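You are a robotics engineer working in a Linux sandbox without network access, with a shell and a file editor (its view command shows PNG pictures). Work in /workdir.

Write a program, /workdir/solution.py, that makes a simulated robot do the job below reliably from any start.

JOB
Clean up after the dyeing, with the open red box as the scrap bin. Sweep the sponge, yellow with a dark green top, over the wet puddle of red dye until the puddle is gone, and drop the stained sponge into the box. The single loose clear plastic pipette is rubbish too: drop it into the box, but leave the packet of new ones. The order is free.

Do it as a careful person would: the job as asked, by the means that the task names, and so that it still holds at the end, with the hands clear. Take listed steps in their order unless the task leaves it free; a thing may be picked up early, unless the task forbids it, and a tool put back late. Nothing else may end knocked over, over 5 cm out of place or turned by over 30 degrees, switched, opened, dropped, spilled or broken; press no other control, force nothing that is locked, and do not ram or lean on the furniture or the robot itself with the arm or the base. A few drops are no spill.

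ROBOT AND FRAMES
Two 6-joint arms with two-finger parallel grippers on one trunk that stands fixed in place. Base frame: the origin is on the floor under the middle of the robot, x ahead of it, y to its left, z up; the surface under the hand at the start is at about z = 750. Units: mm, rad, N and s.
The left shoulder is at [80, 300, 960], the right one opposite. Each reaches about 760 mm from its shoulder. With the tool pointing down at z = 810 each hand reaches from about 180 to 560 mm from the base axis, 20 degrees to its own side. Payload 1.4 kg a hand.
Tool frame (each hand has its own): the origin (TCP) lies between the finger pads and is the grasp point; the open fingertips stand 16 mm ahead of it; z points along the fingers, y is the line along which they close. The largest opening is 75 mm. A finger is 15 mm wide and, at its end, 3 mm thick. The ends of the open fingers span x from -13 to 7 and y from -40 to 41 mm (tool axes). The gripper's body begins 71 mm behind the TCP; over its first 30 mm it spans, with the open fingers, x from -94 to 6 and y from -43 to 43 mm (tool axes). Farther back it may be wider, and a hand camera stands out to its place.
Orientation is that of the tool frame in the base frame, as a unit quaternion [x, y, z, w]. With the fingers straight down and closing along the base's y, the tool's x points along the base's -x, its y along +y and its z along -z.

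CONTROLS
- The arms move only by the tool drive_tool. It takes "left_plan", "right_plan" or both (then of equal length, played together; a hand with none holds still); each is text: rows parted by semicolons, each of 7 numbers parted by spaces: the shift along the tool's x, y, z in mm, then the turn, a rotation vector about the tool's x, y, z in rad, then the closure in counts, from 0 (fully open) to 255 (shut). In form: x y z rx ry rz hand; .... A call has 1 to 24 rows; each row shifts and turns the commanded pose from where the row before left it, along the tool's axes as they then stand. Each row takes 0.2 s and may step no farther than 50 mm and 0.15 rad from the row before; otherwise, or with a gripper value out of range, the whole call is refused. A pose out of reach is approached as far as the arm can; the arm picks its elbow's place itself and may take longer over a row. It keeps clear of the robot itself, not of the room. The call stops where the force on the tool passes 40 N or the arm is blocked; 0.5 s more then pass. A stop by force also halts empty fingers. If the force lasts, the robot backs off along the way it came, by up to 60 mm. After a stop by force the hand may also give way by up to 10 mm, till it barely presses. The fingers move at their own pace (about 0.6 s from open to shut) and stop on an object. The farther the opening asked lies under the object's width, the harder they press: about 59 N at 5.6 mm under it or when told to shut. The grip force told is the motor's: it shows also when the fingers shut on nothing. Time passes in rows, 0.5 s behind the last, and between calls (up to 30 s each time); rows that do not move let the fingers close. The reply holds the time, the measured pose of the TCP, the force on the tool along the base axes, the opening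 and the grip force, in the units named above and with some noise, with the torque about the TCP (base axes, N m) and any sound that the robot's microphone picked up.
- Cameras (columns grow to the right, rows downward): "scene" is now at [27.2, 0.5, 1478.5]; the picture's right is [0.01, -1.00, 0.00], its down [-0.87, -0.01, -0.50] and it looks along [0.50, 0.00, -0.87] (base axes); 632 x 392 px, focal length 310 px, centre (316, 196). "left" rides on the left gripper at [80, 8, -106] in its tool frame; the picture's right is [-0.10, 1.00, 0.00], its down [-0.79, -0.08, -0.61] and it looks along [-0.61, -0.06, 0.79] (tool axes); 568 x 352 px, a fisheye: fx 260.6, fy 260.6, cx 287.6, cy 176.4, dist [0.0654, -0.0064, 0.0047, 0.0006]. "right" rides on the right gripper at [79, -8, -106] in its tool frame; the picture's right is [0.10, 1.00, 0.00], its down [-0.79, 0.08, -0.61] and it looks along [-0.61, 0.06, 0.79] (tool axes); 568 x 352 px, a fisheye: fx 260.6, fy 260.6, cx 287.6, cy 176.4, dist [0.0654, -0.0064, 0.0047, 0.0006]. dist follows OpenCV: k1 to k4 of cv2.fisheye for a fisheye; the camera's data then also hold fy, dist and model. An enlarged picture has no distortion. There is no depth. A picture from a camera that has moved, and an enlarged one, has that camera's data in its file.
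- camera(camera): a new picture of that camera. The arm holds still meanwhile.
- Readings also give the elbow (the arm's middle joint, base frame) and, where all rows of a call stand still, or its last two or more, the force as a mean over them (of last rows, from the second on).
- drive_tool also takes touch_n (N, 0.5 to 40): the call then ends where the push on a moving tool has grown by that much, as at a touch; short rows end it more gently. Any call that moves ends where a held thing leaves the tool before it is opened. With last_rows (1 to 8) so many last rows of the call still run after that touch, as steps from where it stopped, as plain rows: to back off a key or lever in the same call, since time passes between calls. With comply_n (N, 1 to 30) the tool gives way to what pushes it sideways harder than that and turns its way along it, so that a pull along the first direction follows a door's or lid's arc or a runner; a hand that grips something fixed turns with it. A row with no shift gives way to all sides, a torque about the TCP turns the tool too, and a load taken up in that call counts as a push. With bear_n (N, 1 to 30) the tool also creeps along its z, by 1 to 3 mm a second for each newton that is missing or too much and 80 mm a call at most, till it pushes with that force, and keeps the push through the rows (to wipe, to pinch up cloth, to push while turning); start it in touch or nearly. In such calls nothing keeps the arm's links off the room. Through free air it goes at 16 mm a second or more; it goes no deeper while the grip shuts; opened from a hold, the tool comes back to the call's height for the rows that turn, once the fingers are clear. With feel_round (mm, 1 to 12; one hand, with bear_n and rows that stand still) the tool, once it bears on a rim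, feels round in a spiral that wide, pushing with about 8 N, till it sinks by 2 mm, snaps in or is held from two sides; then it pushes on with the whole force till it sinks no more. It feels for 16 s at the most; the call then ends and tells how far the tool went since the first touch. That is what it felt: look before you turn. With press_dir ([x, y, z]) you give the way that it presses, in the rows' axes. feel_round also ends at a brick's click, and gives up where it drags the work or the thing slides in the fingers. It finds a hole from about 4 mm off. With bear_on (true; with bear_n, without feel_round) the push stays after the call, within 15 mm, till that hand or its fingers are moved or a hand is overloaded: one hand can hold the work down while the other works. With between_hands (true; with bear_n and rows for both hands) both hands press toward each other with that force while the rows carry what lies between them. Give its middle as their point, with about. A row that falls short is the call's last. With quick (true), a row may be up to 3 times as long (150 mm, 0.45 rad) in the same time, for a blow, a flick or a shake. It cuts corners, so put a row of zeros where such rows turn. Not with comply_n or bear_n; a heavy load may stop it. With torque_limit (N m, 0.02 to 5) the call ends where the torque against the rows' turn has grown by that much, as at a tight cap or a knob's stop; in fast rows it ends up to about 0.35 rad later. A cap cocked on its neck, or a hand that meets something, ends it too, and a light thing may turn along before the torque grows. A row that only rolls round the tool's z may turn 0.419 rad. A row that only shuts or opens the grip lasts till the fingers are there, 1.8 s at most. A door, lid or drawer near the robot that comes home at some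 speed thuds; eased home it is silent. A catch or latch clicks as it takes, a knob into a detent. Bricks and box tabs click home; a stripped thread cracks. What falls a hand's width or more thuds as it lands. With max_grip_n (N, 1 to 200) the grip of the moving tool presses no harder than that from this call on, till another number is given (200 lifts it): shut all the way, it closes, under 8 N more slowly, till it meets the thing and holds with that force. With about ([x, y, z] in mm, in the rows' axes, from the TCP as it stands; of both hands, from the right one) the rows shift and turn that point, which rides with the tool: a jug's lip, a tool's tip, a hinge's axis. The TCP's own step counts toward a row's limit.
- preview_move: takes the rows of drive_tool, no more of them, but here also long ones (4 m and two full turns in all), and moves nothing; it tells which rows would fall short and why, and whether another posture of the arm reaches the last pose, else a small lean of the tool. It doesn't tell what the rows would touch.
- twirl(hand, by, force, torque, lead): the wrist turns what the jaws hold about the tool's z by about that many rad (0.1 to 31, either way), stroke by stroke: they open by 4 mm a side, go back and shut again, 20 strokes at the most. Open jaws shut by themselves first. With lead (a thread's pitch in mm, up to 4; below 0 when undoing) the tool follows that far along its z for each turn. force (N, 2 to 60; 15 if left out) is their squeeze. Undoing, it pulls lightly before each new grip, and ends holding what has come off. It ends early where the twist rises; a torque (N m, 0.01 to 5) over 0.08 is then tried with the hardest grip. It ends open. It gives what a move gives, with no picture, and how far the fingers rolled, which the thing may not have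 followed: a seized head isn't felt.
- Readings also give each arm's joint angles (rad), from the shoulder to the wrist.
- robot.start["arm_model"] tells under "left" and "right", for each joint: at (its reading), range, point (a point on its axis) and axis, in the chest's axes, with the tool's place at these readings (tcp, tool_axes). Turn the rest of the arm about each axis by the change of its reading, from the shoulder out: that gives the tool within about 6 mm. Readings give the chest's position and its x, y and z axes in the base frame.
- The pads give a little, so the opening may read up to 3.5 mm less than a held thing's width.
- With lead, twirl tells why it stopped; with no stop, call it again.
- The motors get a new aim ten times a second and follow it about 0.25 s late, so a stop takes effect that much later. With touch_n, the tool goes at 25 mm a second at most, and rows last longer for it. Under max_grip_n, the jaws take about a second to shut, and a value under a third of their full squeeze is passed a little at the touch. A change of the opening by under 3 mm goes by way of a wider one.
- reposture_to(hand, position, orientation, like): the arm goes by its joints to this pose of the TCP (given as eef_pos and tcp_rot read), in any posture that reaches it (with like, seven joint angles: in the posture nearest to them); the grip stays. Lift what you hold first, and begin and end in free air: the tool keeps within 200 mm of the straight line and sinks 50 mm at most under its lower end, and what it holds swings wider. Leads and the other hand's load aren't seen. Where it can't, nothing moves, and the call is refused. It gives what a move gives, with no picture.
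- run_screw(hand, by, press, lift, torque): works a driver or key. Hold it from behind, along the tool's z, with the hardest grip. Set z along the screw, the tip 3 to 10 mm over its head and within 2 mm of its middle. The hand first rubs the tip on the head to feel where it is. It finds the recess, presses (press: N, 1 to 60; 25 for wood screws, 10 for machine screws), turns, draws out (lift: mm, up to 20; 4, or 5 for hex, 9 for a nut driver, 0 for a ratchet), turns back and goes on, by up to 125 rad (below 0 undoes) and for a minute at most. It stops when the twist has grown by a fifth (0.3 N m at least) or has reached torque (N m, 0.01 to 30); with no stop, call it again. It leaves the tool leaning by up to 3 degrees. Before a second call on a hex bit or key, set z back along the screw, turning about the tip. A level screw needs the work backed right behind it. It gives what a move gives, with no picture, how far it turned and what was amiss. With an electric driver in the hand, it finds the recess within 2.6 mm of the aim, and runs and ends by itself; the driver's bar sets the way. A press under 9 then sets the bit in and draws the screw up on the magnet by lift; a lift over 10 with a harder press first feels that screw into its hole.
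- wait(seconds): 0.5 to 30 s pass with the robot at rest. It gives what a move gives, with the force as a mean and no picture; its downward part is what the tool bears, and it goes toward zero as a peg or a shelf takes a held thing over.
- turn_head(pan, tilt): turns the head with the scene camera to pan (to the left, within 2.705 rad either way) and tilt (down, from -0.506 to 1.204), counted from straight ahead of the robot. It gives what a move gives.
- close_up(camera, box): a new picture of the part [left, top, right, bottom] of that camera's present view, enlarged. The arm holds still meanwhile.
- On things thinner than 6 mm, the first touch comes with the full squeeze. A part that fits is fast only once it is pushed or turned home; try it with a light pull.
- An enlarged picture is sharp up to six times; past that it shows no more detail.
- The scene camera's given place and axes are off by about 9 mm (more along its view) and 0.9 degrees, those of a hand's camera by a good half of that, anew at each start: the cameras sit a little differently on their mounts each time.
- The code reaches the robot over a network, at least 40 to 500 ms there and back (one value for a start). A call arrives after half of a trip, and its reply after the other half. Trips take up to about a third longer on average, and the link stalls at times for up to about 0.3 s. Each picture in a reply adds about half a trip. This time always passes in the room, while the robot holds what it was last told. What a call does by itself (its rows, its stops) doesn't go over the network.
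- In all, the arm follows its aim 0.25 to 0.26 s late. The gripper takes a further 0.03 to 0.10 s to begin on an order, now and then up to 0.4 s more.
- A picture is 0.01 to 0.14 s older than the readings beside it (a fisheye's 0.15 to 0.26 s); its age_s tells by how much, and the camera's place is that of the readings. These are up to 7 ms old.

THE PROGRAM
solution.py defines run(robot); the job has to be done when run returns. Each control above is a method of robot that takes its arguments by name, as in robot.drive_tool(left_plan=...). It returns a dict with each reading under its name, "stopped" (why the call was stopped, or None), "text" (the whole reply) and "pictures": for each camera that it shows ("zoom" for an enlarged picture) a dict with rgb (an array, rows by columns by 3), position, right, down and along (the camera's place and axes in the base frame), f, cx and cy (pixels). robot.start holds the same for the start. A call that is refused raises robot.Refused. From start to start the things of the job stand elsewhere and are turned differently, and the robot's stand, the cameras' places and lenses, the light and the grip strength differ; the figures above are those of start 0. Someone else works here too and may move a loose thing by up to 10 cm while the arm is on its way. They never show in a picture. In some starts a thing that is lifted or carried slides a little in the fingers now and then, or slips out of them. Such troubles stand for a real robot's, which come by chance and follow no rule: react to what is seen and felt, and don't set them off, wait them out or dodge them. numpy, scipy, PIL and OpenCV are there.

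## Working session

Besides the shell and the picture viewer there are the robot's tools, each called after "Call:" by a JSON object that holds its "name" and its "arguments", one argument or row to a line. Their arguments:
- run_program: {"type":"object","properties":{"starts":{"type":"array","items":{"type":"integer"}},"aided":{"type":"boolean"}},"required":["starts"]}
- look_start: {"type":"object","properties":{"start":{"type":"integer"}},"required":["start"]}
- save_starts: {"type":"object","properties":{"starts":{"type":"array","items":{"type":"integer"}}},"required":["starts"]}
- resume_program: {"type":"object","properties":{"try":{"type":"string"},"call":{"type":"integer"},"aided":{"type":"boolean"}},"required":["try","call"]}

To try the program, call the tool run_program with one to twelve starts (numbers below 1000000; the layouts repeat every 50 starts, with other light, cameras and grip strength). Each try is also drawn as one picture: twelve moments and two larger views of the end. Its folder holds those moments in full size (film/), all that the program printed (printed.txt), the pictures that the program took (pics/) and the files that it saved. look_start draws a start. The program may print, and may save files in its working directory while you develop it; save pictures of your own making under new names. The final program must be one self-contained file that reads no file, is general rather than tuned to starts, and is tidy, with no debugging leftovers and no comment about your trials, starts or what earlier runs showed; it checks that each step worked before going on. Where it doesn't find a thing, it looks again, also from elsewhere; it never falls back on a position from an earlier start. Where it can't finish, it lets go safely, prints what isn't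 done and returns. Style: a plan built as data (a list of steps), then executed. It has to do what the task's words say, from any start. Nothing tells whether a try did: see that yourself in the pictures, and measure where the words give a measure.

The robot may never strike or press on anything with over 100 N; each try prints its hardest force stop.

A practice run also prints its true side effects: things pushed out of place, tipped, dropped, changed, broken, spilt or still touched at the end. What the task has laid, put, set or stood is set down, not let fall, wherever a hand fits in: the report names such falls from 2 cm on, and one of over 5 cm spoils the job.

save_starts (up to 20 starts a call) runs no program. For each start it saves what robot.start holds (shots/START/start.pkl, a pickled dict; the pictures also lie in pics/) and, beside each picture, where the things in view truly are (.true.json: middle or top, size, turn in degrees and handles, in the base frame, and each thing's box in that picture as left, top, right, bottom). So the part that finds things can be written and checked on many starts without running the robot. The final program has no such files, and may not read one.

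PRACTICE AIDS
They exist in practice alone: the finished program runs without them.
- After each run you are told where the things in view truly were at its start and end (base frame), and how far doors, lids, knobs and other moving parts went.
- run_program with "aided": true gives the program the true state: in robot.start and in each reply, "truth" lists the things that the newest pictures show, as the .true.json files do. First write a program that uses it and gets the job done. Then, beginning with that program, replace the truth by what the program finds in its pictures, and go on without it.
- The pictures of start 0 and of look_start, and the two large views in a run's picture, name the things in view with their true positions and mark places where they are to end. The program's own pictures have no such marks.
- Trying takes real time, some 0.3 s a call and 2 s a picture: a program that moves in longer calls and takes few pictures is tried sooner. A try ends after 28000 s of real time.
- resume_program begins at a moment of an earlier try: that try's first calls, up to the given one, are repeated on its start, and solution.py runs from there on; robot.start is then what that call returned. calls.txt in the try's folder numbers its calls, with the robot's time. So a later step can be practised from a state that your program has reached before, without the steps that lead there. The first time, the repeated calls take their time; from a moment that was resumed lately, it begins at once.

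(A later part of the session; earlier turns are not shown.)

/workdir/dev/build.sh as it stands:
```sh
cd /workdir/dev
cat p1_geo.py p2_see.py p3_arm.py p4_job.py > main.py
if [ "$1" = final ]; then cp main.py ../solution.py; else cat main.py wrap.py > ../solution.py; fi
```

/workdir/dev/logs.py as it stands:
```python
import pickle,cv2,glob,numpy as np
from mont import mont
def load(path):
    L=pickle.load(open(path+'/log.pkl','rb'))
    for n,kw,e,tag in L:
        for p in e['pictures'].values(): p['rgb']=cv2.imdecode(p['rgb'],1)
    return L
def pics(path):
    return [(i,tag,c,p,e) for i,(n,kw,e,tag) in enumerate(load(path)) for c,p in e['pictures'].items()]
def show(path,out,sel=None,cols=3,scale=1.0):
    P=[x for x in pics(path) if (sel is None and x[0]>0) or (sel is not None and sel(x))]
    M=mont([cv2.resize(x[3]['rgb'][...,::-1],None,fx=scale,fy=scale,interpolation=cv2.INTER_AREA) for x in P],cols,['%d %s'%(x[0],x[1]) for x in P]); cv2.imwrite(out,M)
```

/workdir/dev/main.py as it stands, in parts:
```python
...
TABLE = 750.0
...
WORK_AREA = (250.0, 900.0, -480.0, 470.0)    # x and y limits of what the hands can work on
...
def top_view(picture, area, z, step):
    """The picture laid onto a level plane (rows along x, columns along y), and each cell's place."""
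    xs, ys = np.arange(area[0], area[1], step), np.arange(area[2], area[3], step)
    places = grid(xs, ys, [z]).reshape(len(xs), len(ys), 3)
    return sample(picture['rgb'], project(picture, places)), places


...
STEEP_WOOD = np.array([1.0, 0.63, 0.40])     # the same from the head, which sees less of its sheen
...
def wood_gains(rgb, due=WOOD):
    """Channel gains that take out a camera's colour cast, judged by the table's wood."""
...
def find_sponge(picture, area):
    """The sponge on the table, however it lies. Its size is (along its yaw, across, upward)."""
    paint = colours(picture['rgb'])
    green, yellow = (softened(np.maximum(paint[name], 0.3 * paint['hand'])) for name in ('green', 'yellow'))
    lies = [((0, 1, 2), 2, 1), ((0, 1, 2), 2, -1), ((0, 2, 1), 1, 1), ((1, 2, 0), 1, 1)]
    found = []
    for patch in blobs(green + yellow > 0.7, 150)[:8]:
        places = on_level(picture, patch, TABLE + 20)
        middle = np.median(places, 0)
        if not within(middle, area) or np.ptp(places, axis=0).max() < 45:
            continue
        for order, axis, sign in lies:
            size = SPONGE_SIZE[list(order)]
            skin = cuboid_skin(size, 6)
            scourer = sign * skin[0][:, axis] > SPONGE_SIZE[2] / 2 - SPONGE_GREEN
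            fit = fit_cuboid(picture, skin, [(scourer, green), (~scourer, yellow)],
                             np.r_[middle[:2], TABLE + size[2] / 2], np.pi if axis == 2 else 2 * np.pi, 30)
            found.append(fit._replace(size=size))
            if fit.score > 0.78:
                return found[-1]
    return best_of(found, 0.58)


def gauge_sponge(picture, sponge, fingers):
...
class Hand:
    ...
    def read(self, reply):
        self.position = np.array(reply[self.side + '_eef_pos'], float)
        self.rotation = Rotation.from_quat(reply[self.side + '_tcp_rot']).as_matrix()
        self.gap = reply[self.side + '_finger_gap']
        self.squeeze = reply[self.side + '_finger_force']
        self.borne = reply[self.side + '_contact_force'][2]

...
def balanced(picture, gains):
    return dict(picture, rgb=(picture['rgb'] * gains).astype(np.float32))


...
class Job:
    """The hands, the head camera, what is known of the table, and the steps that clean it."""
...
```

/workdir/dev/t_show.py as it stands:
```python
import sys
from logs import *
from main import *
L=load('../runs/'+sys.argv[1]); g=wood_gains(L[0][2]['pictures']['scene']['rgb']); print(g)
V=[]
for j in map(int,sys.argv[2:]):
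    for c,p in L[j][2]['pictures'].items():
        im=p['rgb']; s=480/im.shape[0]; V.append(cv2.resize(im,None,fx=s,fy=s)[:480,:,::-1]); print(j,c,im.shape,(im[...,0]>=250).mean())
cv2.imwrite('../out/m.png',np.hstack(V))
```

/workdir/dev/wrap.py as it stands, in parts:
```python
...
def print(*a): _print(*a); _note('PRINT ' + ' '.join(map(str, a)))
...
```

Call:
{"name": "run_program", "arguments": {
  "starts": [114,184,172,179,133,182,200,201],
  "aided": true
}}

```text
start 114: the program ran to its end; ended at 245 s after 136 calls; force stops 0; side effects: none; picture: runs/036_start114/film.png
truly, at the start (base frame, mm): sponge middle [393.0, -5.0, 766.0]; gift box middle [662.0, -32.0, 798.0], turned -24.0 degrees; pipette middle [544.0, 262.0, 758.0], turned 33.0 degrees; place mat middle [527.0, 299.0, 751.0], turned -90.0 degrees; spice mould middle [475.0, 425.0, 760.0], turned -90.0 degrees; wooden wick holder middle [548.0, 285.0, 752.0], turned 38.0 degrees; square glass middle [560.0, 351.0, 780.0], turned -93.0 degrees; melting pot middle [538.0, 168.0, 773.0], turned -89.0 degrees; paper cup middle [592.0, 439.0, 796.0], turned 108.0 degrees; long candle wick middle [632.0, 334.0, 757.0], turned -85.0 degrees; fragrance bottle cap middle [617.0, 504.0, 806.0], turned -98.0 degrees; fragrance bottle middle [617.0, 504.0, 780.0], turned -98.0 degrees; short candle wick middle [730.0, -305.0, 756.0], turned 6.0 degrees; short candle wick middle [730.0, -280.0, 756.0], turned 3.0 degrees; short candle wick middle [730.0, -254.0, 756.0], turned 0.0 degrees; candle tin middle [700.0, -480.0, 773.0], turned -90.0 degrees
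truly, at the end (base frame, mm): sponge middle [680.0, -26.0, 777.0]; gift box middle [663.0, -31.0, 798.0], turned -24.0 degrees; pipette middle [669.0, -37.0, 761.0], turned -72.0 degrees; spice mould middle [476.0, 422.0, 760.0], turned -90.0 degrees; square glass middle [561.0, 348.0, 780.0], turned -92.0 degrees; paper cup middle [593.0, 436.0, 796.0], turned 108.0 degrees; place mat middle [529.0, 296.0, 751.0], turned -90.0 degrees; paper towel middle [471.0, 694.0, 751.0], its own corners [[362.0, 583.0, 754.0], [578.0, 581.0, 753.0], [580.0, 806.0, 757.0], [364.0, 808.0, 754.0]], 100% lying open; wooden wick holder middle [550.0, 282.0, 752.0], turned 39.0 degrees; fragrance bottle cap middle [617.0, 501.0, 806.0], turned -98.0 degrees; paper towel middle [481.0, 705.0, 750.0], its own corners [[421.0, 562.0, 750.0], [627.0, 652.0, 750.0], [541.0, 849.0, 752.0], [335.0, 759.0, 748.0]], 100% lying open; fragrance bottle middle [617.0, 501.0, 780.0], turned -98.0 degrees; long candle wick middle [634.0, 332.0, 757.0], turned -84.0 degrees; melting pot middle [541.0, 166.0, 773.0], turned -89.0 degrees
find the box: done
drop the pipette into the box: done
move the hands clear: done
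wipe up the puddle: done
drop the sponge into the box: done
move the hands clear: done

start 184: the program ran to its end; ended at 331 s after 177 calls; force stops 0; side effects: none; picture: runs/036_start184/film.png
truly, at the start (base frame, mm): sponge middle [468.0, -114.0, 766.0]; gift box middle [708.0, -136.0, 798.0], turned 61.0 degrees; pipette middle [594.0, 212.0, 758.0], turned 33.0 degrees; spice mould middle [525.0, 375.0, 760.0], turned -90.0 degrees; place mat middle [577.0, 249.0, 751.0], turned -90.0 degrees; square glass middle [610.0, 301.0, 780.0], turned -93.0 degrees; wooden wick holder middle [598.0, 235.0, 752.0], turned 38.0 degrees; paper cup middle [642.0, 389.0, 796.0], turned 108.0 degrees; melting pot middle [588.0, 118.0, 773.0], turned -89.0 degrees; long candle wick middle [682.0, 284.0, 757.0], turned -85.0 degrees; paper towel middle [521.0, 644.0, 751.0], its own corners [[412.0, 533.0, 754.0], [628.0, 531.0, 753.0], [630.0, 756.0, 757.0], [414.0, 758.0, 754.0]], 100% lying open; short candle wick middle [780.0, -355.0, 756.0], turned 6.0 degrees; paper towel middle [531.0, 655.0, 750.0], its own corners [[471.0, 512.0, 750.0], [677.0, 602.0, 750.0], [591.0, 799.0, 752.0], [385.0, 709.0, 748.0]], 100% lying open; wooden wick holder middle [790.0, -415.0, 751.0], turned -2.0 degrees; taper candle middle [813.0, 197.0, 962.0], turned -90.0 degrees; candle tin middle [750.0, -530.0, 773.0], turned -90.0 degrees
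truly, at the end (base frame, mm): sponge middle [723.0, -144.0, 779.0]; gift box middle [712.0, -136.0, 798.0], turned 62.0 degrees; pipette middle [713.0, -128.0, 761.0], turned 15.0 degrees; spice mould middle [525.0, 375.0, 760.0], turned -90.0 degrees; paper towel middle [521.0, 644.0, 751.0], its own corners [[412.0, 533.0, 754.0], [628.0, 531.0, 753.0], [630.0, 756.0, 757.0], [414.0, 758.0, 754.0]], 100% lying open; paper towel middle [531.0, 655.0, 750.0], its own corners [[471.0, 512.0, 750.0], [677.0, 602.0, 750.0], [591.0, 799.0, 752.0], [385.0, 709.0, 748.0]], 100% lying open; paper cup middle [642.0, 389.0, 796.0], turned 108.0 degrees; square glass middle [610.0, 300.0, 780.0], turned -92.0 degrees; place mat middle [578.0, 249.0, 751.0], turned -90.0 degrees; fragrance bottle cap middle [667.0, 454.0, 806.0], turned -98.0 degrees; fragrance bottle middle [667.0, 454.0, 780.0], turned -98.0 degrees; wooden wick holder middle [599.0, 235.0, 752.0], turned 38.0 degrees
find the box: done
drop the pipette into the box: done
move the hands clear: done
wipe up the puddle: done
drop the sponge into the box: done
move the hands clear: done

start 172: the program ran to its end; ended at 506 s after 232 calls; force stops 0; side effects: none; picture: runs/036_start172/film.png
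truly, at the start (base frame, mm): sponge middle [577.0, -32.0, 766.0]; gift box middle [758.0, -71.0, 798.0], turned 66.0 degrees; pipette middle [594.0, 262.0, 758.0], turned 33.0 degrees; spice mould middle [525.0, 425.0, 760.0], turned -90.0 degrees; place mat middle [577.0, 299.0, 751.0], turned -90.0 degrees; wooden wick holder middle [598.0, 285.0, 752.0], turned 38.0 degrees; square glass middle [610.0, 351.0, 780.0], turned -93.0 degrees; melting pot middle [588.0, 168.0, 773.0], turned -89.0 degrees; paper cup middle [642.0, 439.0, 796.0], turned 108.0 degrees; long candle wick middle [682.0, 334.0, 757.0], turned -85.0 degrees; short candle wick middle [780.0, -305.0, 756.0], turned 6.0 degrees; short candle wick middle [780.0, -280.0, 756.0], turned 3.0 degrees; short candle wick middle [780.0, -254.0, 756.0], turned 0.0 degrees; candle tin middle [750.0, -480.0, 773.0], turned -90.0 degrees; wooden wick holder middle [790.0, -365.0, 751.0], turned -2.0 degrees; taper candle middle [813.0, 247.0, 962.0], turned -90.0 degrees
truly, at the end (base frame, mm): sponge middle [766.0, -74.0, 778.0]; gift box middle [759.0, -71.0, 798.0], turned 66.0 degrees; pipette middle [758.0, -67.0, 760.0], turned -69.0 degrees; spice mould middle [527.0, 422.0, 760.0], turned -90.0 degrees; square glass middle [613.0, 348.0, 780.0], turned -92.0 degrees; place mat middle [581.0, 297.0, 751.0], turned -89.0 degrees; paper cup middle [644.0, 437.0, 796.0], turned 109.0 degrees; paper towel middle [521.0, 694.0, 751.0], its own corners [[412.0, 583.0, 754.0], [628.0, 581.0, 753.0], [630.0, 806.0, 757.0], [414.0, 808.0, 754.0]], 100% lying open; wooden wick holder middle [603.0, 283.0, 752.0], turned 39.0 degrees; paper towel middle [531.0, 705.0, 750.0], its own corners [[471.0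, 562.0, 750.0], [677.0, 652.0, 750.0], [591.0, 849.0, 752.0], [385.0, 759.0, 748.0]], 100% lying open; fragrance bottle cap middle [668.0, 502.0, 806.0], turned -97.0 degrees; fragrance bottle middle [668.0, 502.0, 780.0], turned -97.0 degrees
find the box: done
drop the pipette into the box: done
move the hands clear: done
wipe up the puddle: done
drop the sponge into the box: done
move the hands clear: done

start 179: the program ran to its end; ended at 314 s after 189 calls; force stops 0; side effects: none; picture: runs/036_start179/film.png
truly, at the start (base frame, mm): sponge middle [409.0, -28.0, 766.0]; gift box middle [690.0, -126.0, 798.0], turned -148.0 degrees; pipette middle [544.0, 212.0, 758.0], turned 33.0 degrees; spice mould middle [475.0, 375.0, 760.0], turned -90.0 degrees; place mat middle [527.0, 249.0, 751.0], turned -90.0 degrees; square glass middle [560.0, 301.0, 780.0], turned -93.0 degrees; wooden wick holder middle [548.0, 235.0, 752.0], turned 38.0 degrees; paper cup middle [592.0, 389.0, 796.0], turned 108.0 degrees; melting pot middle [538.0, 118.0, 773.0], turned -89.0 degrees; long candle wick middle [632.0, 284.0, 757.0], turned -85.0 degrees; short candle wick middle [730.0, -304.0, 756.0], turned 0.0 degrees; short candle wick middle [730.0, -330.0, 756.0], turned 3.0 degrees; short candle wick middle [730.0, -355.0, 756.0], turned 6.0 degrees; paper towel middle [471.0, 644.0, 751.0], its own corners [[362.0, 533.0, 754.0], [578.0, 531.0, 753.0], [580.0, 756.0, 757.0], [364.0, 758.0, 754.0]], 100% lying open; wooden wick holder middle [740.0, -415.0, 751.0], turned -2.0 degrees; taper candle middle [763.0, 197.0, 962.0], turned -90.0 degrees
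truly, at the end (base frame, mm): sponge middle [693.0, -106.0, 777.0]; gift box middle [690.0, -124.0, 798.0], turned -148.0 degrees; pipette middle [692.0, -124.0, 761.0], turned -16.0 degrees; spice mould middle [476.0, 372.0, 760.0], turned -90.0 degrees; paper towel middle [471.0, 644.0, 751.0], its own corners [[362.0, 533.0, 754.0], [578.0, 531.0, 753.0], [580.0, 756.0, 757.0], [364.0, 758.0, 754.0]], 100% lying open; paper towel middle [481.0, 655.0, 750.0], its own corners [[421.0, 512.0, 750.0], [627.0, 602.0, 750.0], [541.0, 799.0, 752.0], [335.0, 709.0, 748.0]], 100% lying open; paper cup middle [593.0, 386.0, 796.0], turned 108.0 degrees; square glass middle [561.0, 298.0, 780.0], turned -92.0 degrees; fragrance bottle cap middle [617.0, 451.0, 806.0], turned -98.0 degrees; place mat middle [529.0, 246.0, 751.0], turned -90.0 degrees; fragrance bottle middle [617.0, 451.0, 780.0], turned -98.0 degrees; wooden wick holder middle [550.0, 232.0, 752.0], turned 39.0 degrees; long candle wick middle [634.0, 282.0, 757.0], turned -84.0 degrees
find the box: done
drop the pipette into the box: done
move the hands clear: done
wipe up the puddle: done
drop the sponge into the box: the sponge lies outside the box
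drop the sponge into the box: the sponge is out of reach
drop the sponge into the box: the sponge is out of reach
drop the sponge into the box: the sponge is out of reach
drop the sponge into the box: the sponge is out of reach
drop the sponge into the box: the sponge is out of reach
drop the sponge into the box: NOT DONE
move the hands clear: done

start 133: the program ran to its end; ended at 251 s after 142 calls; force stops 0; side effects: none; picture: runs/036_start133/film.png
truly, at the start (base frame, mm): sponge middle [331.0, -90.0, 766.0]; gift box middle [487.0, -79.0, 798.0], turned -4.0 degrees; pipette middle [494.0, 212.0, 758.0], turned 33.0 degrees; spice mould middle [425.0, 375.0, 760.0], turned -90.0 degrees; square glass middle [510.0, 301.0, 780.0], turned -93.0 degrees; place mat middle [477.0, 249.0, 751.0], turned -90.0 degrees; wooden wick holder middle [498.0, 235.0, 752.0], turned 38.0 degrees; paper cup middle [542.0, 389.0, 796.0], turned 108.0 degrees; long candle wick middle [582.0, 284.0, 757.0], turned -85.0 degrees; melting pot middle [488.0, 118.0, 773.0], turned -89.0 degrees; fragrance bottle cap middle [567.0, 454.0, 806.0], turned -98.0 degrees; fragrance bottle middle [567.0, 454.0, 780.0], turned -98.0 degrees; short candle wick middle [680.0, -304.0, 756.0], turned 0.0 degrees; short candle wick middle [680.0, -330.0, 756.0], turned 3.0 degrees; short candle wick middle [680.0, -355.0, 756.0], turned 6.0 degrees; taper candle middle [713.0, 197.0, 962.0], turned -90.0 degrees
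truly, at the end (base frame, mm): sponge middle [479.0, -76.0, 778.0]; gift box middle [487.0, -79.0, 798.0], turned -4.0 degrees; pipette middle [498.0, -80.0, 761.0], turned -54.0 degrees; spice mould middle [425.0, 376.0, 760.0], turned -91.0 degrees; paper towel middle [421.0, 644.0, 751.0], its own corners [[312.0, 533.0, 754.0], [528.0, 531.0, 753.0], [530.0, 756.0, 757.0], [314.0, 758.0, 754.0]], 100% lying open; paper cup middle [541.0, 389.0, 796.0], turned 108.0 degrees; paper towel middle [431.0, 655.0, 750.0], its own corners [[371.0, 512.0, 750.0], [577.0, 602.0, 750.0], [491.0, 799.0, 752.0], [285.0, 709.0, 748.0]], 100% lying open; square glass middle [509.0, 301.0, 780.0], turned -93.0 degrees; fragrance bottle cap middle [567.0, 454.0, 806.0], turned -98.0 degrees; fragrance bottle middle [567.0, 454.0, 780.0], turned -98.0 degrees; place mat middle [477.0, 250.0, 751.0], turned -90.0 degrees; wooden wick holder middle [498.0, 235.0, 752.0], turned 38.0 degrees; long candle wick middle [582.0, 284.0, 757.0], turned -85.0 degrees; candle tin middle [650.0, -530.0, 773.0], turned -90.0 degrees; melting pot middle [488.0, 120.0, 773.0], turned -89.0 degrees; short candle wick middle [680.0, -355.0, 756.0], turned 6.0 degrees
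find the box: done
drop the pipette into the box: done
move the hands clear: done
wipe up the puddle: done
drop the sponge into the box: done
move the hands clear: done

start 182: the program ran to its end; ended at 272 s after 163 calls; force stops 0; side effects: none; picture: runs/036_start182/film.png
truly, at the start (base frame, mm): sponge middle [501.0, -5.0, 766.0]; gift box middle [699.0, -87.0, 798.0], turned 74.0 degrees; pipette middle [544.0, 262.0, 758.0], turned 33.0 degrees; place mat middle [527.0, 299.0, 751.0], turned -90.0 degrees; spice mould middle [475.0, 425.0, 760.0], turned -90.0 degrees; wooden wick holder middle [548.0, 285.0, 752.0], turned 38.0 degrees; square glass middle [560.0, 351.0, 780.0], turned -93.0 degrees; melting pot middle [538.0, 168.0, 773.0], turned -89.0 degrees; paper cup middle [592.0, 439.0, 796.0], turned 108.0 degrees; long candle wick middle [632.0, 334.0, 757.0], turned -85.0 degrees; fragrance bottle cap middle [617.0, 504.0, 806.0], turned -98.0 degrees; fragrance bottle middle [617.0, 504.0, 780.0], turned -98.0 degrees; short candle wick middle [730.0, -305.0, 756.0], turned 6.0 degrees; short candle wick middle [730.0, -280.0, 756.0], turned 3.0 degrees; short candle wick middle [730.0, -254.0, 756.0], turned 0.0 degrees; candle tin middle [700.0, -480.0, 773.0], turned -90.0 degrees
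truly, at the end (base frame, mm): sponge middle [723.0, -85.0, 804.0]; gift box middle [699.0, -87.0, 798.0], turned 74.0 degrees; pipette middle [696.0, -92.0, 760.0], turned -61.0 degrees; spice mould middle [474.0, 428.0, 760.0], turned -91.0 degrees; square glass middle [559.0, 352.0, 780.0], turned -93.0 degrees; place mat middle [526.0, 302.0, 751.0], turned -90.0 degrees; paper cup middle [591.0, 441.0, 796.0], turned 108.0 degrees; wooden wick holder middle [548.0, 287.0, 752.0], turned 38.0 degrees; paper towel middle [471.0, 694.0, 751.0], its own corners [[362.0, 583.0, 754.0], [578.0, 581.0, 753.0], [580.0, 806.0, 757.0], [364.0, 808.0, 754.0]], 100% lying open; fragrance bottle cap middle [617.0, 506.0, 806.0], turned -98.0 degrees; paper towel middle [481.0, 705.0, 750.0], its own corners [[421.0, 562.0, 750.0], [627.0, 652.0, 750.0], [541.0, 849.0, 752.0], [335.0, 759.0, 748.0]], 100% lying open; fragrance bottle middle [617.0, 506.0, 780.0], turned -98.0 degrees; long candle wick middle [632.0, 336.0, 757.0], turned -85.0 degrees; melting pot middle [537.0, 172.0, 773.0], turned -89.0 degrees
find the box: done
drop the pipette into the box: done
move the hands clear: done
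wipe up the puddle: done
drop the sponge into the box: done
move the hands clear: done

start 200: the program ran to its end; ended at 249 s after 143 calls; force stops 0; side effects: none; picture: runs/036_start200/film.png
truly, at the start (base frame, mm): sponge middle [357.0, 10.0, 766.0]; gift box middle [591.0, -107.0, 798.0], turned 106.0 degrees; pipette middle [494.0, 262.0, 758.0], turned 33.0 degrees; place mat middle [477.0, 299.0, 751.0], turned -90.0 degrees; square glass middle [510.0, 351.0, 780.0], turned -93.0 degrees; wooden wick holder middle [498.0, 285.0, 752.0], turned 38.0 degrees; spice mould middle [425.0, 425.0, 760.0], turned -90.0 degrees; melting pot middle [488.0, 168.0, 773.0], turned -89.0 degrees; paper cup middle [542.0, 439.0, 796.0], turned 108.0 degrees; long candle wick middle [582.0, 334.0, 757.0], turned -85.0 degrees; fragrance bottle cap middle [567.0, 504.0, 806.0], turned -98.0 degrees; fragrance bottle middle [567.0, 504.0, 780.0], turned -98.0 degrees; short candle wick middle [680.0, -305.0, 756.0], turned 6.0 degrees; short candle wick middle [680.0, -280.0, 756.0], turned 3.0 degrees; short candle wick middle [680.0, -254.0, 756.0], turned 0.0 degrees; taper candle middle [713.0, 247.0, 962.0], turned -90.0 degrees
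truly, at the end (base frame, mm): sponge middle [596.0, -94.0, 778.0]; gift box middle [591.0, -107.0, 799.0], turned 106.0 degrees; pipette middle [599.0, -110.0, 761.0], turned -30.0 degrees; spice mould middle [425.0, 425.0, 760.0], turned -90.0 degrees; square glass middle [510.0, 350.0, 780.0], turned -92.0 degrees; paper cup middle [542.0, 438.0, 796.0], turned 108.0 degrees; place mat middle [478.0, 299.0, 751.0], turned -90.0 degrees; fragrance bottle cap middle [567.0, 503.0, 806.0], turned -98.0 degrees; wooden wick holder middle [499.0, 284.0, 752.0], turned 38.0 degrees; fragrance bottle middle [567.0, 503.0, 780.0], turned -98.0 degrees; paper towel middle [421.0, 694.0, 751.0], its own corners [[312.0, 583.0, 754.0], [528.0, 581.0, 753.0], [530.0, 806.0, 757.0], [314.0, 808.0, 754.0]], 100% lying open; paper towel middle [431.0, 705.0, 750.0], its own corners [[371.0, 562.0, 750.0], [577.0, 652.0, 750.0], [491.0, 849.0, 752.0], [285.0, 759.0, 748.0]], 100% lying open; long candle wick middle [582.0, 334.0, 757.0], turned -85.0 degrees; melting pot middle [489.0, 168.0, 773.0], turned -89.0 degrees; candle tin middle [650.0, -480.0, 773.0], turned -90.0 degrees; candle tin middle [645.0, -570.0, 773.0], turned -90.0 degrees
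find the box: done
drop the pipette into the box: done
move the hands clear: done
wipe up the puddle: done
drop the sponge into the box: done
move the hands clear: done

start 201: the program ran to its end; ended at 269 s after 163 calls; force stops 0; side effects: none; picture: runs/036_start201/film.png
truly, at the start (base frame, mm): sponge middle [453.0, -155.0, 766.0]; gift box middle [641.0, -118.0, 798.0], turned 111.0 degrees; pipette middle [544.0, 162.0, 758.0], turned 33.0 degrees; spice mould middle [475.0, 325.0, 760.0], turned -90.0 degrees; square glass middle [560.0, 251.0, 780.0], turned -93.0 degrees; place mat middle [527.0, 199.0, 751.0], turned -90.0 degrees; paper cup middle [592.0, 339.0, 796.0], turned 108.0 degrees; wooden wick holder middle [548.0, 185.0, 752.0], turned 38.0 degrees; long candle wick middle [632.0, 234.0, 757.0], turned -85.0 degrees; melting pot middle [538.0, 68.0, 773.0], turned -89.0 degrees; paper towel middle [471.0, 594.0, 751.0], its own corners [[362.0, 483.0, 754.0], [578.0, 481.0, 753.0], [580.0, 706.0, 757.0], [364.0, 708.0, 754.0]], 100% lying open; short candle wick middle [730.0, -354.0, 756.0], turned 0.0 degrees; paper towel middle [481.0, 605.0, 750.0], its own corners [[421.0, 462.0, 750.0], [627.0, 552.0, 750.0], [541.0, 749.0, 752.0], [335.0, 659.0, 748.0]], 100% lying open; short candle wick middle [730.0, -380.0, 756.0], turned 3.0 degrees; short candle wick middle [730.0, -405.0, 756.0], turned 6.0 degrees; leaf mould middle [758.0, 315.0, 755.0], turned -50.0 degrees
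truly, at the end (base frame, mm): sponge middle [655.0, -141.0, 776.0]; gift box middle [640.0, -117.0, 798.0], turned 111.0 degrees; pipette middle [646.0, -120.0, 761.0], turned -23.0 degrees; spice mould middle [474.0, 327.0, 760.0], turned -91.0 degrees; paper towel middle [471.0, 594.0, 751.0], its own corners [[362.0, 483.0, 754.0], [578.0, 481.0, 753.0], [580.0, 706.0, 757.0], [364.0, 708.0, 754.0]], 100% lying open; paper towel middle [481.0, 605.0, 750.0], its own corners [[421.0, 462.0, 750.0], [627.0, 552.0, 750.0], [541.0, 749.0, 752.0], [335.0, 659.0, 748.0]], 100% lying open; paper cup middle [591.0, 340.0, 796.0], turned 108.0 degrees; fragrance bottle cap middle [617.0, 405.0, 806.0], turned -98.0 degrees; square glass middle [559.0, 252.0, 780.0], turned -93.0 degrees; fragrance bottle middle [617.0, 405.0, 780.0], turned -98.0 degrees; place mat middle [526.0, 201.0, 751.0], turned -90.0 degrees; wooden wick holder middle [548.0, 186.0, 752.0], turned 38.0 degrees; long candle wick middle [632.0, 235.0, 757.0], turned -85.0 degrees
find the box: done
drop the pipette into the box: done
move the hands clear: done
wipe up the puddle: done
drop the sponge into the box: done
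move the hands clear: done
```

```bash
cd /workdir/dev; python3 ev.py 036 | cut -c1-330; grep -A8 'LET GO sponge' ../runs/036_start179/trace.txt | cut -c1-140; k=$(grep -A8 'LET GO sponge' ../runs/036_start179/trace.txt | grep 'find_sponge \[' | head -1 | cut -d' ' -f1); cp ../out/m.png ../out/m2.png; python3 t_show.py 036_start179 $k
```

```text
036_start114 stain 0.019 0.015 | gaps 31 28 27 | | swings 0 relay 0
036_start133 stain 0.013 0.014 | gaps 32 26 25 | | swings 0 relay 0
036_start172 stain 0.026 0.007 0.007 | gaps 29 26 25 | 46:pip[ 7 -5  1]@grip 88:pip[11  2  0]@grip | swings 0 relay 1
036_start179 stain 0.015 0.011 | gaps 29 27 27 | 72:pip[4 7 0]@grip | the sponge lies outside the box the sponge is out of reach the sponge is out of reach the sponge is out of reach the sponge is out of reach the sponge is out of reach NOT DONE swings 0 relay 1
036_start182 stain 0.020 0.013 0.013 | gaps 29 23 28 | 32:pip[ 7 -9  4]@grip | swings 0 relay 0
036_start184 stain 0.003 0.003 | gaps 32 28 28 | 27:pip[ 8 -7  2]@grip 70:gif[4 0 0]@lower_in | swings 0 relay 1
036_start200 stain 0.024 0.023 | gaps 35 31 27 | 34:pip[ 5 -6  1]@grip 138:spo[ 4  7 -2]@drop_in_ | swings 0 relay 0
036_start201 stain 0.034 0.014 0.014 | gaps 31 29 29 | 29:pip[ 5 -6  0]@grip | swings 0 relay 0
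171 t291 LET GO sponge at [ 678. -104.  860.] gap 25.7 planned pts [ 689. -100.  854.]
173 t291    truth sponge [690.0, -107.0, 842.0] gift box [690.0, -126.0, 798.0]
179 t302 find_sponge [ 879.  -283.9  766. ] yaw 165 s 0.589 [90. 60. 32.]
179 t302 PRINT drop the sponge into the box: the sponge lies outside the box
180 t302 find_box [ 691.8 -101.5  798.5] yaw 33 s 0.778 
181 t302 find_sponge [ 878.4 -283.6  766. ] yaw 164 s 0.590 [90. 60. 32.]
181 t302 sponge_grasp None
181 t302 PRINT drop the sponge into the box: the sponge is out of reach
182 t302 find_box [ 691.8 -101.2  798.5] yaw 33 s 0.778 
[1.         1.15866667 1.13793103]
179 zoom (392, 632, 3) 0.056061902609144926
```

View /workdir/out/m.png

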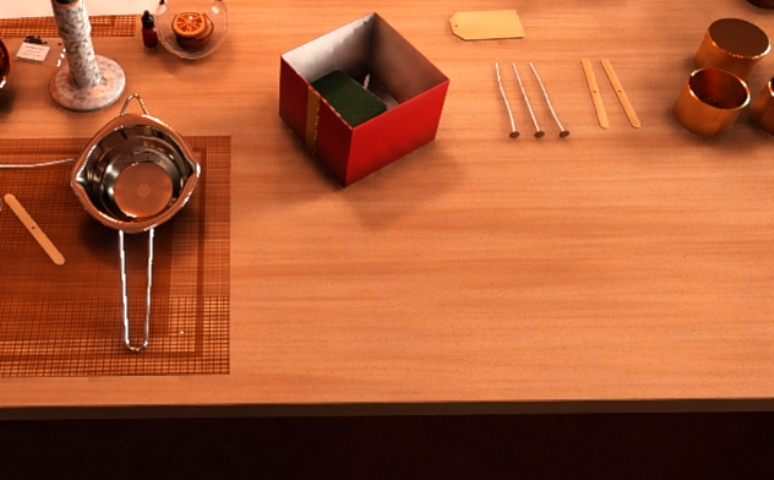

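View /workdir/out/m2.png

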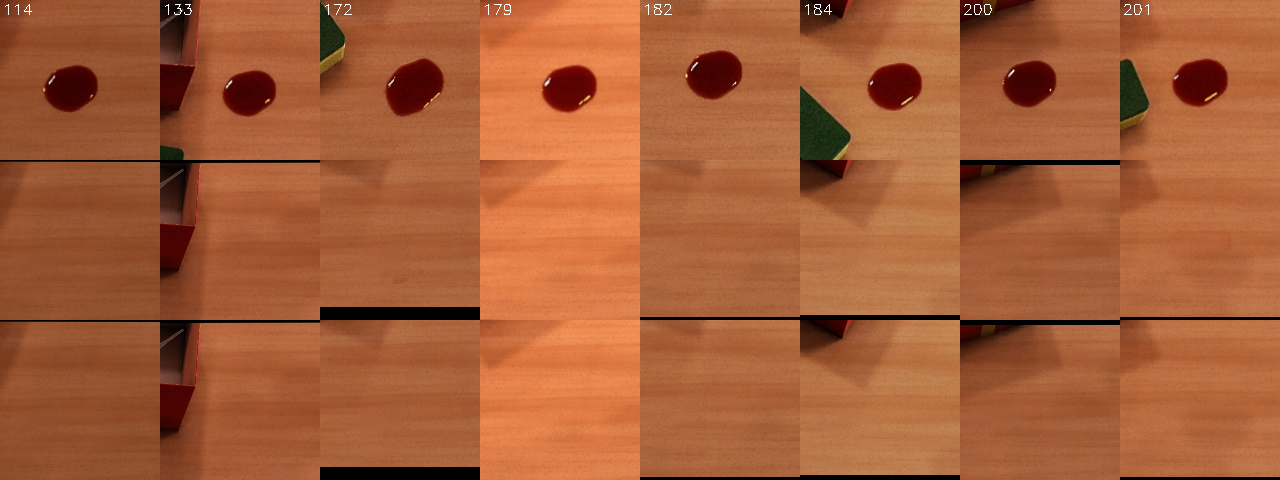

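```bash
cd /workdir/dev; grep -h -H 'find_sponge' ../runs/03[1-6]*/trace.txt | grep -v None | awk -F' s ' '{split($2,a," "); print a[1], $0}' | sort -n | cut -c1-140 | awk 'NR<=22'; grep -h 'find_sponge' ../runs/0[23]*/trace.txt | grep -v '90. 60. 32' | grep -v None | cut -c1-100 | head -20
```

```text
0.584 ../runs/032_start160/trace.txt:128 t230 find_sponge [ 594.7 -161.4  766. ] yaw 168 s 0.584 [90. 60. 32.]
0.589 ../runs/036_start179/trace.txt:179 t302 find_sponge [ 879.  -283.9  766. ] yaw 165 s 0.589 [90. 60. 32.]
0.590 ../runs/036_start179/trace.txt:181 t302 find_sponge [ 878.4 -283.6  766. ] yaw 164 s 0.590 [90. 60. 32.]
0.590 ../runs/036_start179/trace.txt:183 t302 find_sponge [ 878.4 -283.6  766. ] yaw 164 s 0.590 [90. 60. 32.]
0.590 ../runs/036_start179/trace.txt:185 t302 find_sponge [ 878.4 -283.6  766. ] yaw 164 s 0.590 [90. 60. 32.]
0.590 ../runs/036_start179/trace.txt:187 t302 find_sponge [ 878.4 -283.6  766. ] yaw 164 s 0.590 [90. 60. 32.]
0.591 ../runs/036_start179/trace.txt:189 t302 find_sponge [ 878.4 -284.5  766. ] yaw 164 s 0.591 [90. 60. 32.]
0.601 ../runs/036_start114/trace.txt:136 t244 find_sponge [703.3  -5.8 780. ] yaw 71 s 0.601 [90. 32. 60.]
0.606 ../runs/036_start114/trace.txt:135 t244 find_sponge [703.1  -3.4 780. ] yaw 76 s 0.606 [90. 32. 60.]
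0.609 ../runs/032_start117/trace.txt:172 t296 find_sponge [651.5 -83.3 795. ] yaw 81 s 0.609 [60. 32. 90.]
0.610 ../runs/036_start200/trace.txt:143 t246 find_sponge [599.8 -89.3 795. ] yaw 80 s 0.610 [60. 32. 90.]
0.611 ../runs/036_start201/trace.txt:162 t267 find_sponge [ 689.4 -143.3  766. ] yaw 17 s 0.611 [90. 60. 32.]
0.614 ../runs/036_start184/trace.txt:177 t328 find_sponge [ 763.4 -139.6  766. ] yaw 165 s 0.614 [90. 60. 32.]
0.618 ../runs/032_start117/trace.txt:171 t296 find_sponge [658.6 -85.  766. ] yaw 35 s 0.618 [90. 60. 32.]
0.619 ../runs/032_start177/trace.txt:142 t280 find_sponge [ 618.2 -115.9  766. ] yaw 166 s 0.619 [90. 60. 32.]
0.619 ../runs/036_start184/trace.txt:176 t328 find_sponge [ 763.3 -138.9  766. ] yaw 165 s 0.619 [90. 60. 32.]
0.624 ../runs/036_start200/trace.txt:142 t246 find_sponge [600.6 -86.9 795. ] yaw 80 s 0.624 [60. 32. 90.]
0.636 ../runs/032_start177/trace.txt:141 t280 find_sponge [ 617.6 -114.2  766. ] yaw 166 s 0.636 [90. 60. 32.]
0.661 ../runs/032_start184/trace.txt:211 t442 find_sponge [ 739.6 -110.   780. ] yaw 345 s 0.661 [90. 32. 60.]
0.679 ../runs/032_start167/trace.txt:173 t352 find_sponge [673.8 -92.2 766. ] yaw 40 s 0.679 [90. 60. 32.]
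0.696 ../runs/032_start184/trace.txt:210 t442 find_sponge [ 730.9 -108.3  780. ] yaw 345 s 0.696 [90. 32. 60.]
0.697 ../runs/036_start133/trace.txt:142 t250 find_sponge [502.  -74.8 780. ] yaw 79 s 0.697 [90. 32. 60.]
165 t348 find_sponge [ 616.6 -103.6  795. ] yaw 83 s 0.616 [60. 32. 90.]
166 t348 find_sponge [ 618.1 -105.7  795. ] yaw 82 s 0.609 [60. 32. 90.]
114 t264 find_sponge [ 595.5 -199.7  795. ] yaw 73 s 0.610 [60. 32. 90.]
115 t264 find_sponge [ 596.1 -201.2  795. ] yaw 73 s 0.601 [60. 32. 90.]
119 t253 find_sponge [ 644.1 -102.7  795. ] yaw 76 s 0.607 [60. 32. 90.]
120 t253 find_sponge [ 645.8 -102.7  795. ] yaw 76 s 0.599 [60. 32. 90.]
126 t305 find_sponge [674.3 -81.1 780. ] yaw 87 s 0.595 [90. 32. 60.]
127 t305 find_sponge [675.4 -80.2 780. ] yaw 87 s 0.580 [90. 32. 60.]
139 t315 find_sponge [587.8 -63.4 795. ] yaw 78 s 0.655 [60. 32. 90.]
140 t315 find_sponge [589.2 -64.3 795. ] yaw 80 s 0.653 [60. 32. 90.]
153 t328 find_sponge [697.4   1.8 795. ] yaw 87 s 0.652 [60. 32. 90.]
121 t240 find_sponge [665.3 -90.9 780. ] yaw 62 s 0.612 [90. 32. 60.]
122 t240 find_sponge [658.2 -80.8 795. ] yaw 82 s 0.607 [60. 32. 90.]
158 t332 find_sponge [490. -71. 795.] yaw 83 s 0.711 [60. 32. 90.]
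159 t332 find_sponge [490.3 -70.7 795. ] yaw 83 s 0.694 [60. 32. 90.]
305 t711 find_sponge [617.9 -36.3 795. ] yaw 84 s 0.596 [60. 32. 90.]
306 t711 find_sponge [617.4 -36.8 795. ] yaw 85 s 0.581 [60. 32. 90.]
345 t635 find_sponge [ 822.2 -203.3  795. ] yaw 72 s 0.603 [60. 32. 90.]
206 t455 find_sponge [492.3 -69.9 795. ] yaw 83 s 0.705 [60. 32. 90.]
207 t455 find_sponge [492.7 -69.9 795. ] yaw 83 s 0.680 [60. 32. 90.]
```

```bash
cd /workdir/dev; python3 - <<'E'
def sub(f,a,b):
    s=open(f).read(); assert s.count(a)==1,(f,a); open(f,'w').write(s.replace(a,b))
sub('p2_see.py','''    """The sponge on the table, however it lies. Its size is (along its yaw, across, upward)."""
''','''    """The sponge on the table, however it lies. Its size is (along its yaw, across, upward).

    A poor fit, as of a sponge that is partly hidden, counts only if some of its green shows.
    """
''')
sub('p2_see.py','''            found.append(fit._replace(size=size))
            if fit.score > 0.78:
                return found[-1]
''','''            if fit.score > 0.78:
                return fit._replace(size=size)
            if paint['green'][tuple(patch.astype(int).T[::-1])].mean() > 0.04:
                found.append(fit._replace(size=size))
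''')
E
sh build.sh; python3 - <<'E'
import sys,os; sys.path.insert(0,'/workdir/dev'); os.chdir('/workdir/dev')
from logs import *
from main import *
L=load('../runs/036_start179'); tab,_=top_view(balanced(L[3][2]['pictures']['zoom'],np.ones(3)),Job.BIN_AREA,TABLE,3.0); g=wood_gains(tab,STEEP_WOOD)
print(find_sponge(balanced(L[179][2]['pictures']['zoom'],g),WORK_AREA)); print(find_sponge(balanced(L[3][2]['pictures']['zoom'],g),WORK_AREA))
E
```

```text
None
Thing(place=array([398.21792083, -34.89024927, 766.        ]), yaw=np.float64(2.724349879284899), score=0.9573384900125518, size=array([90., 60., 32.]))
```

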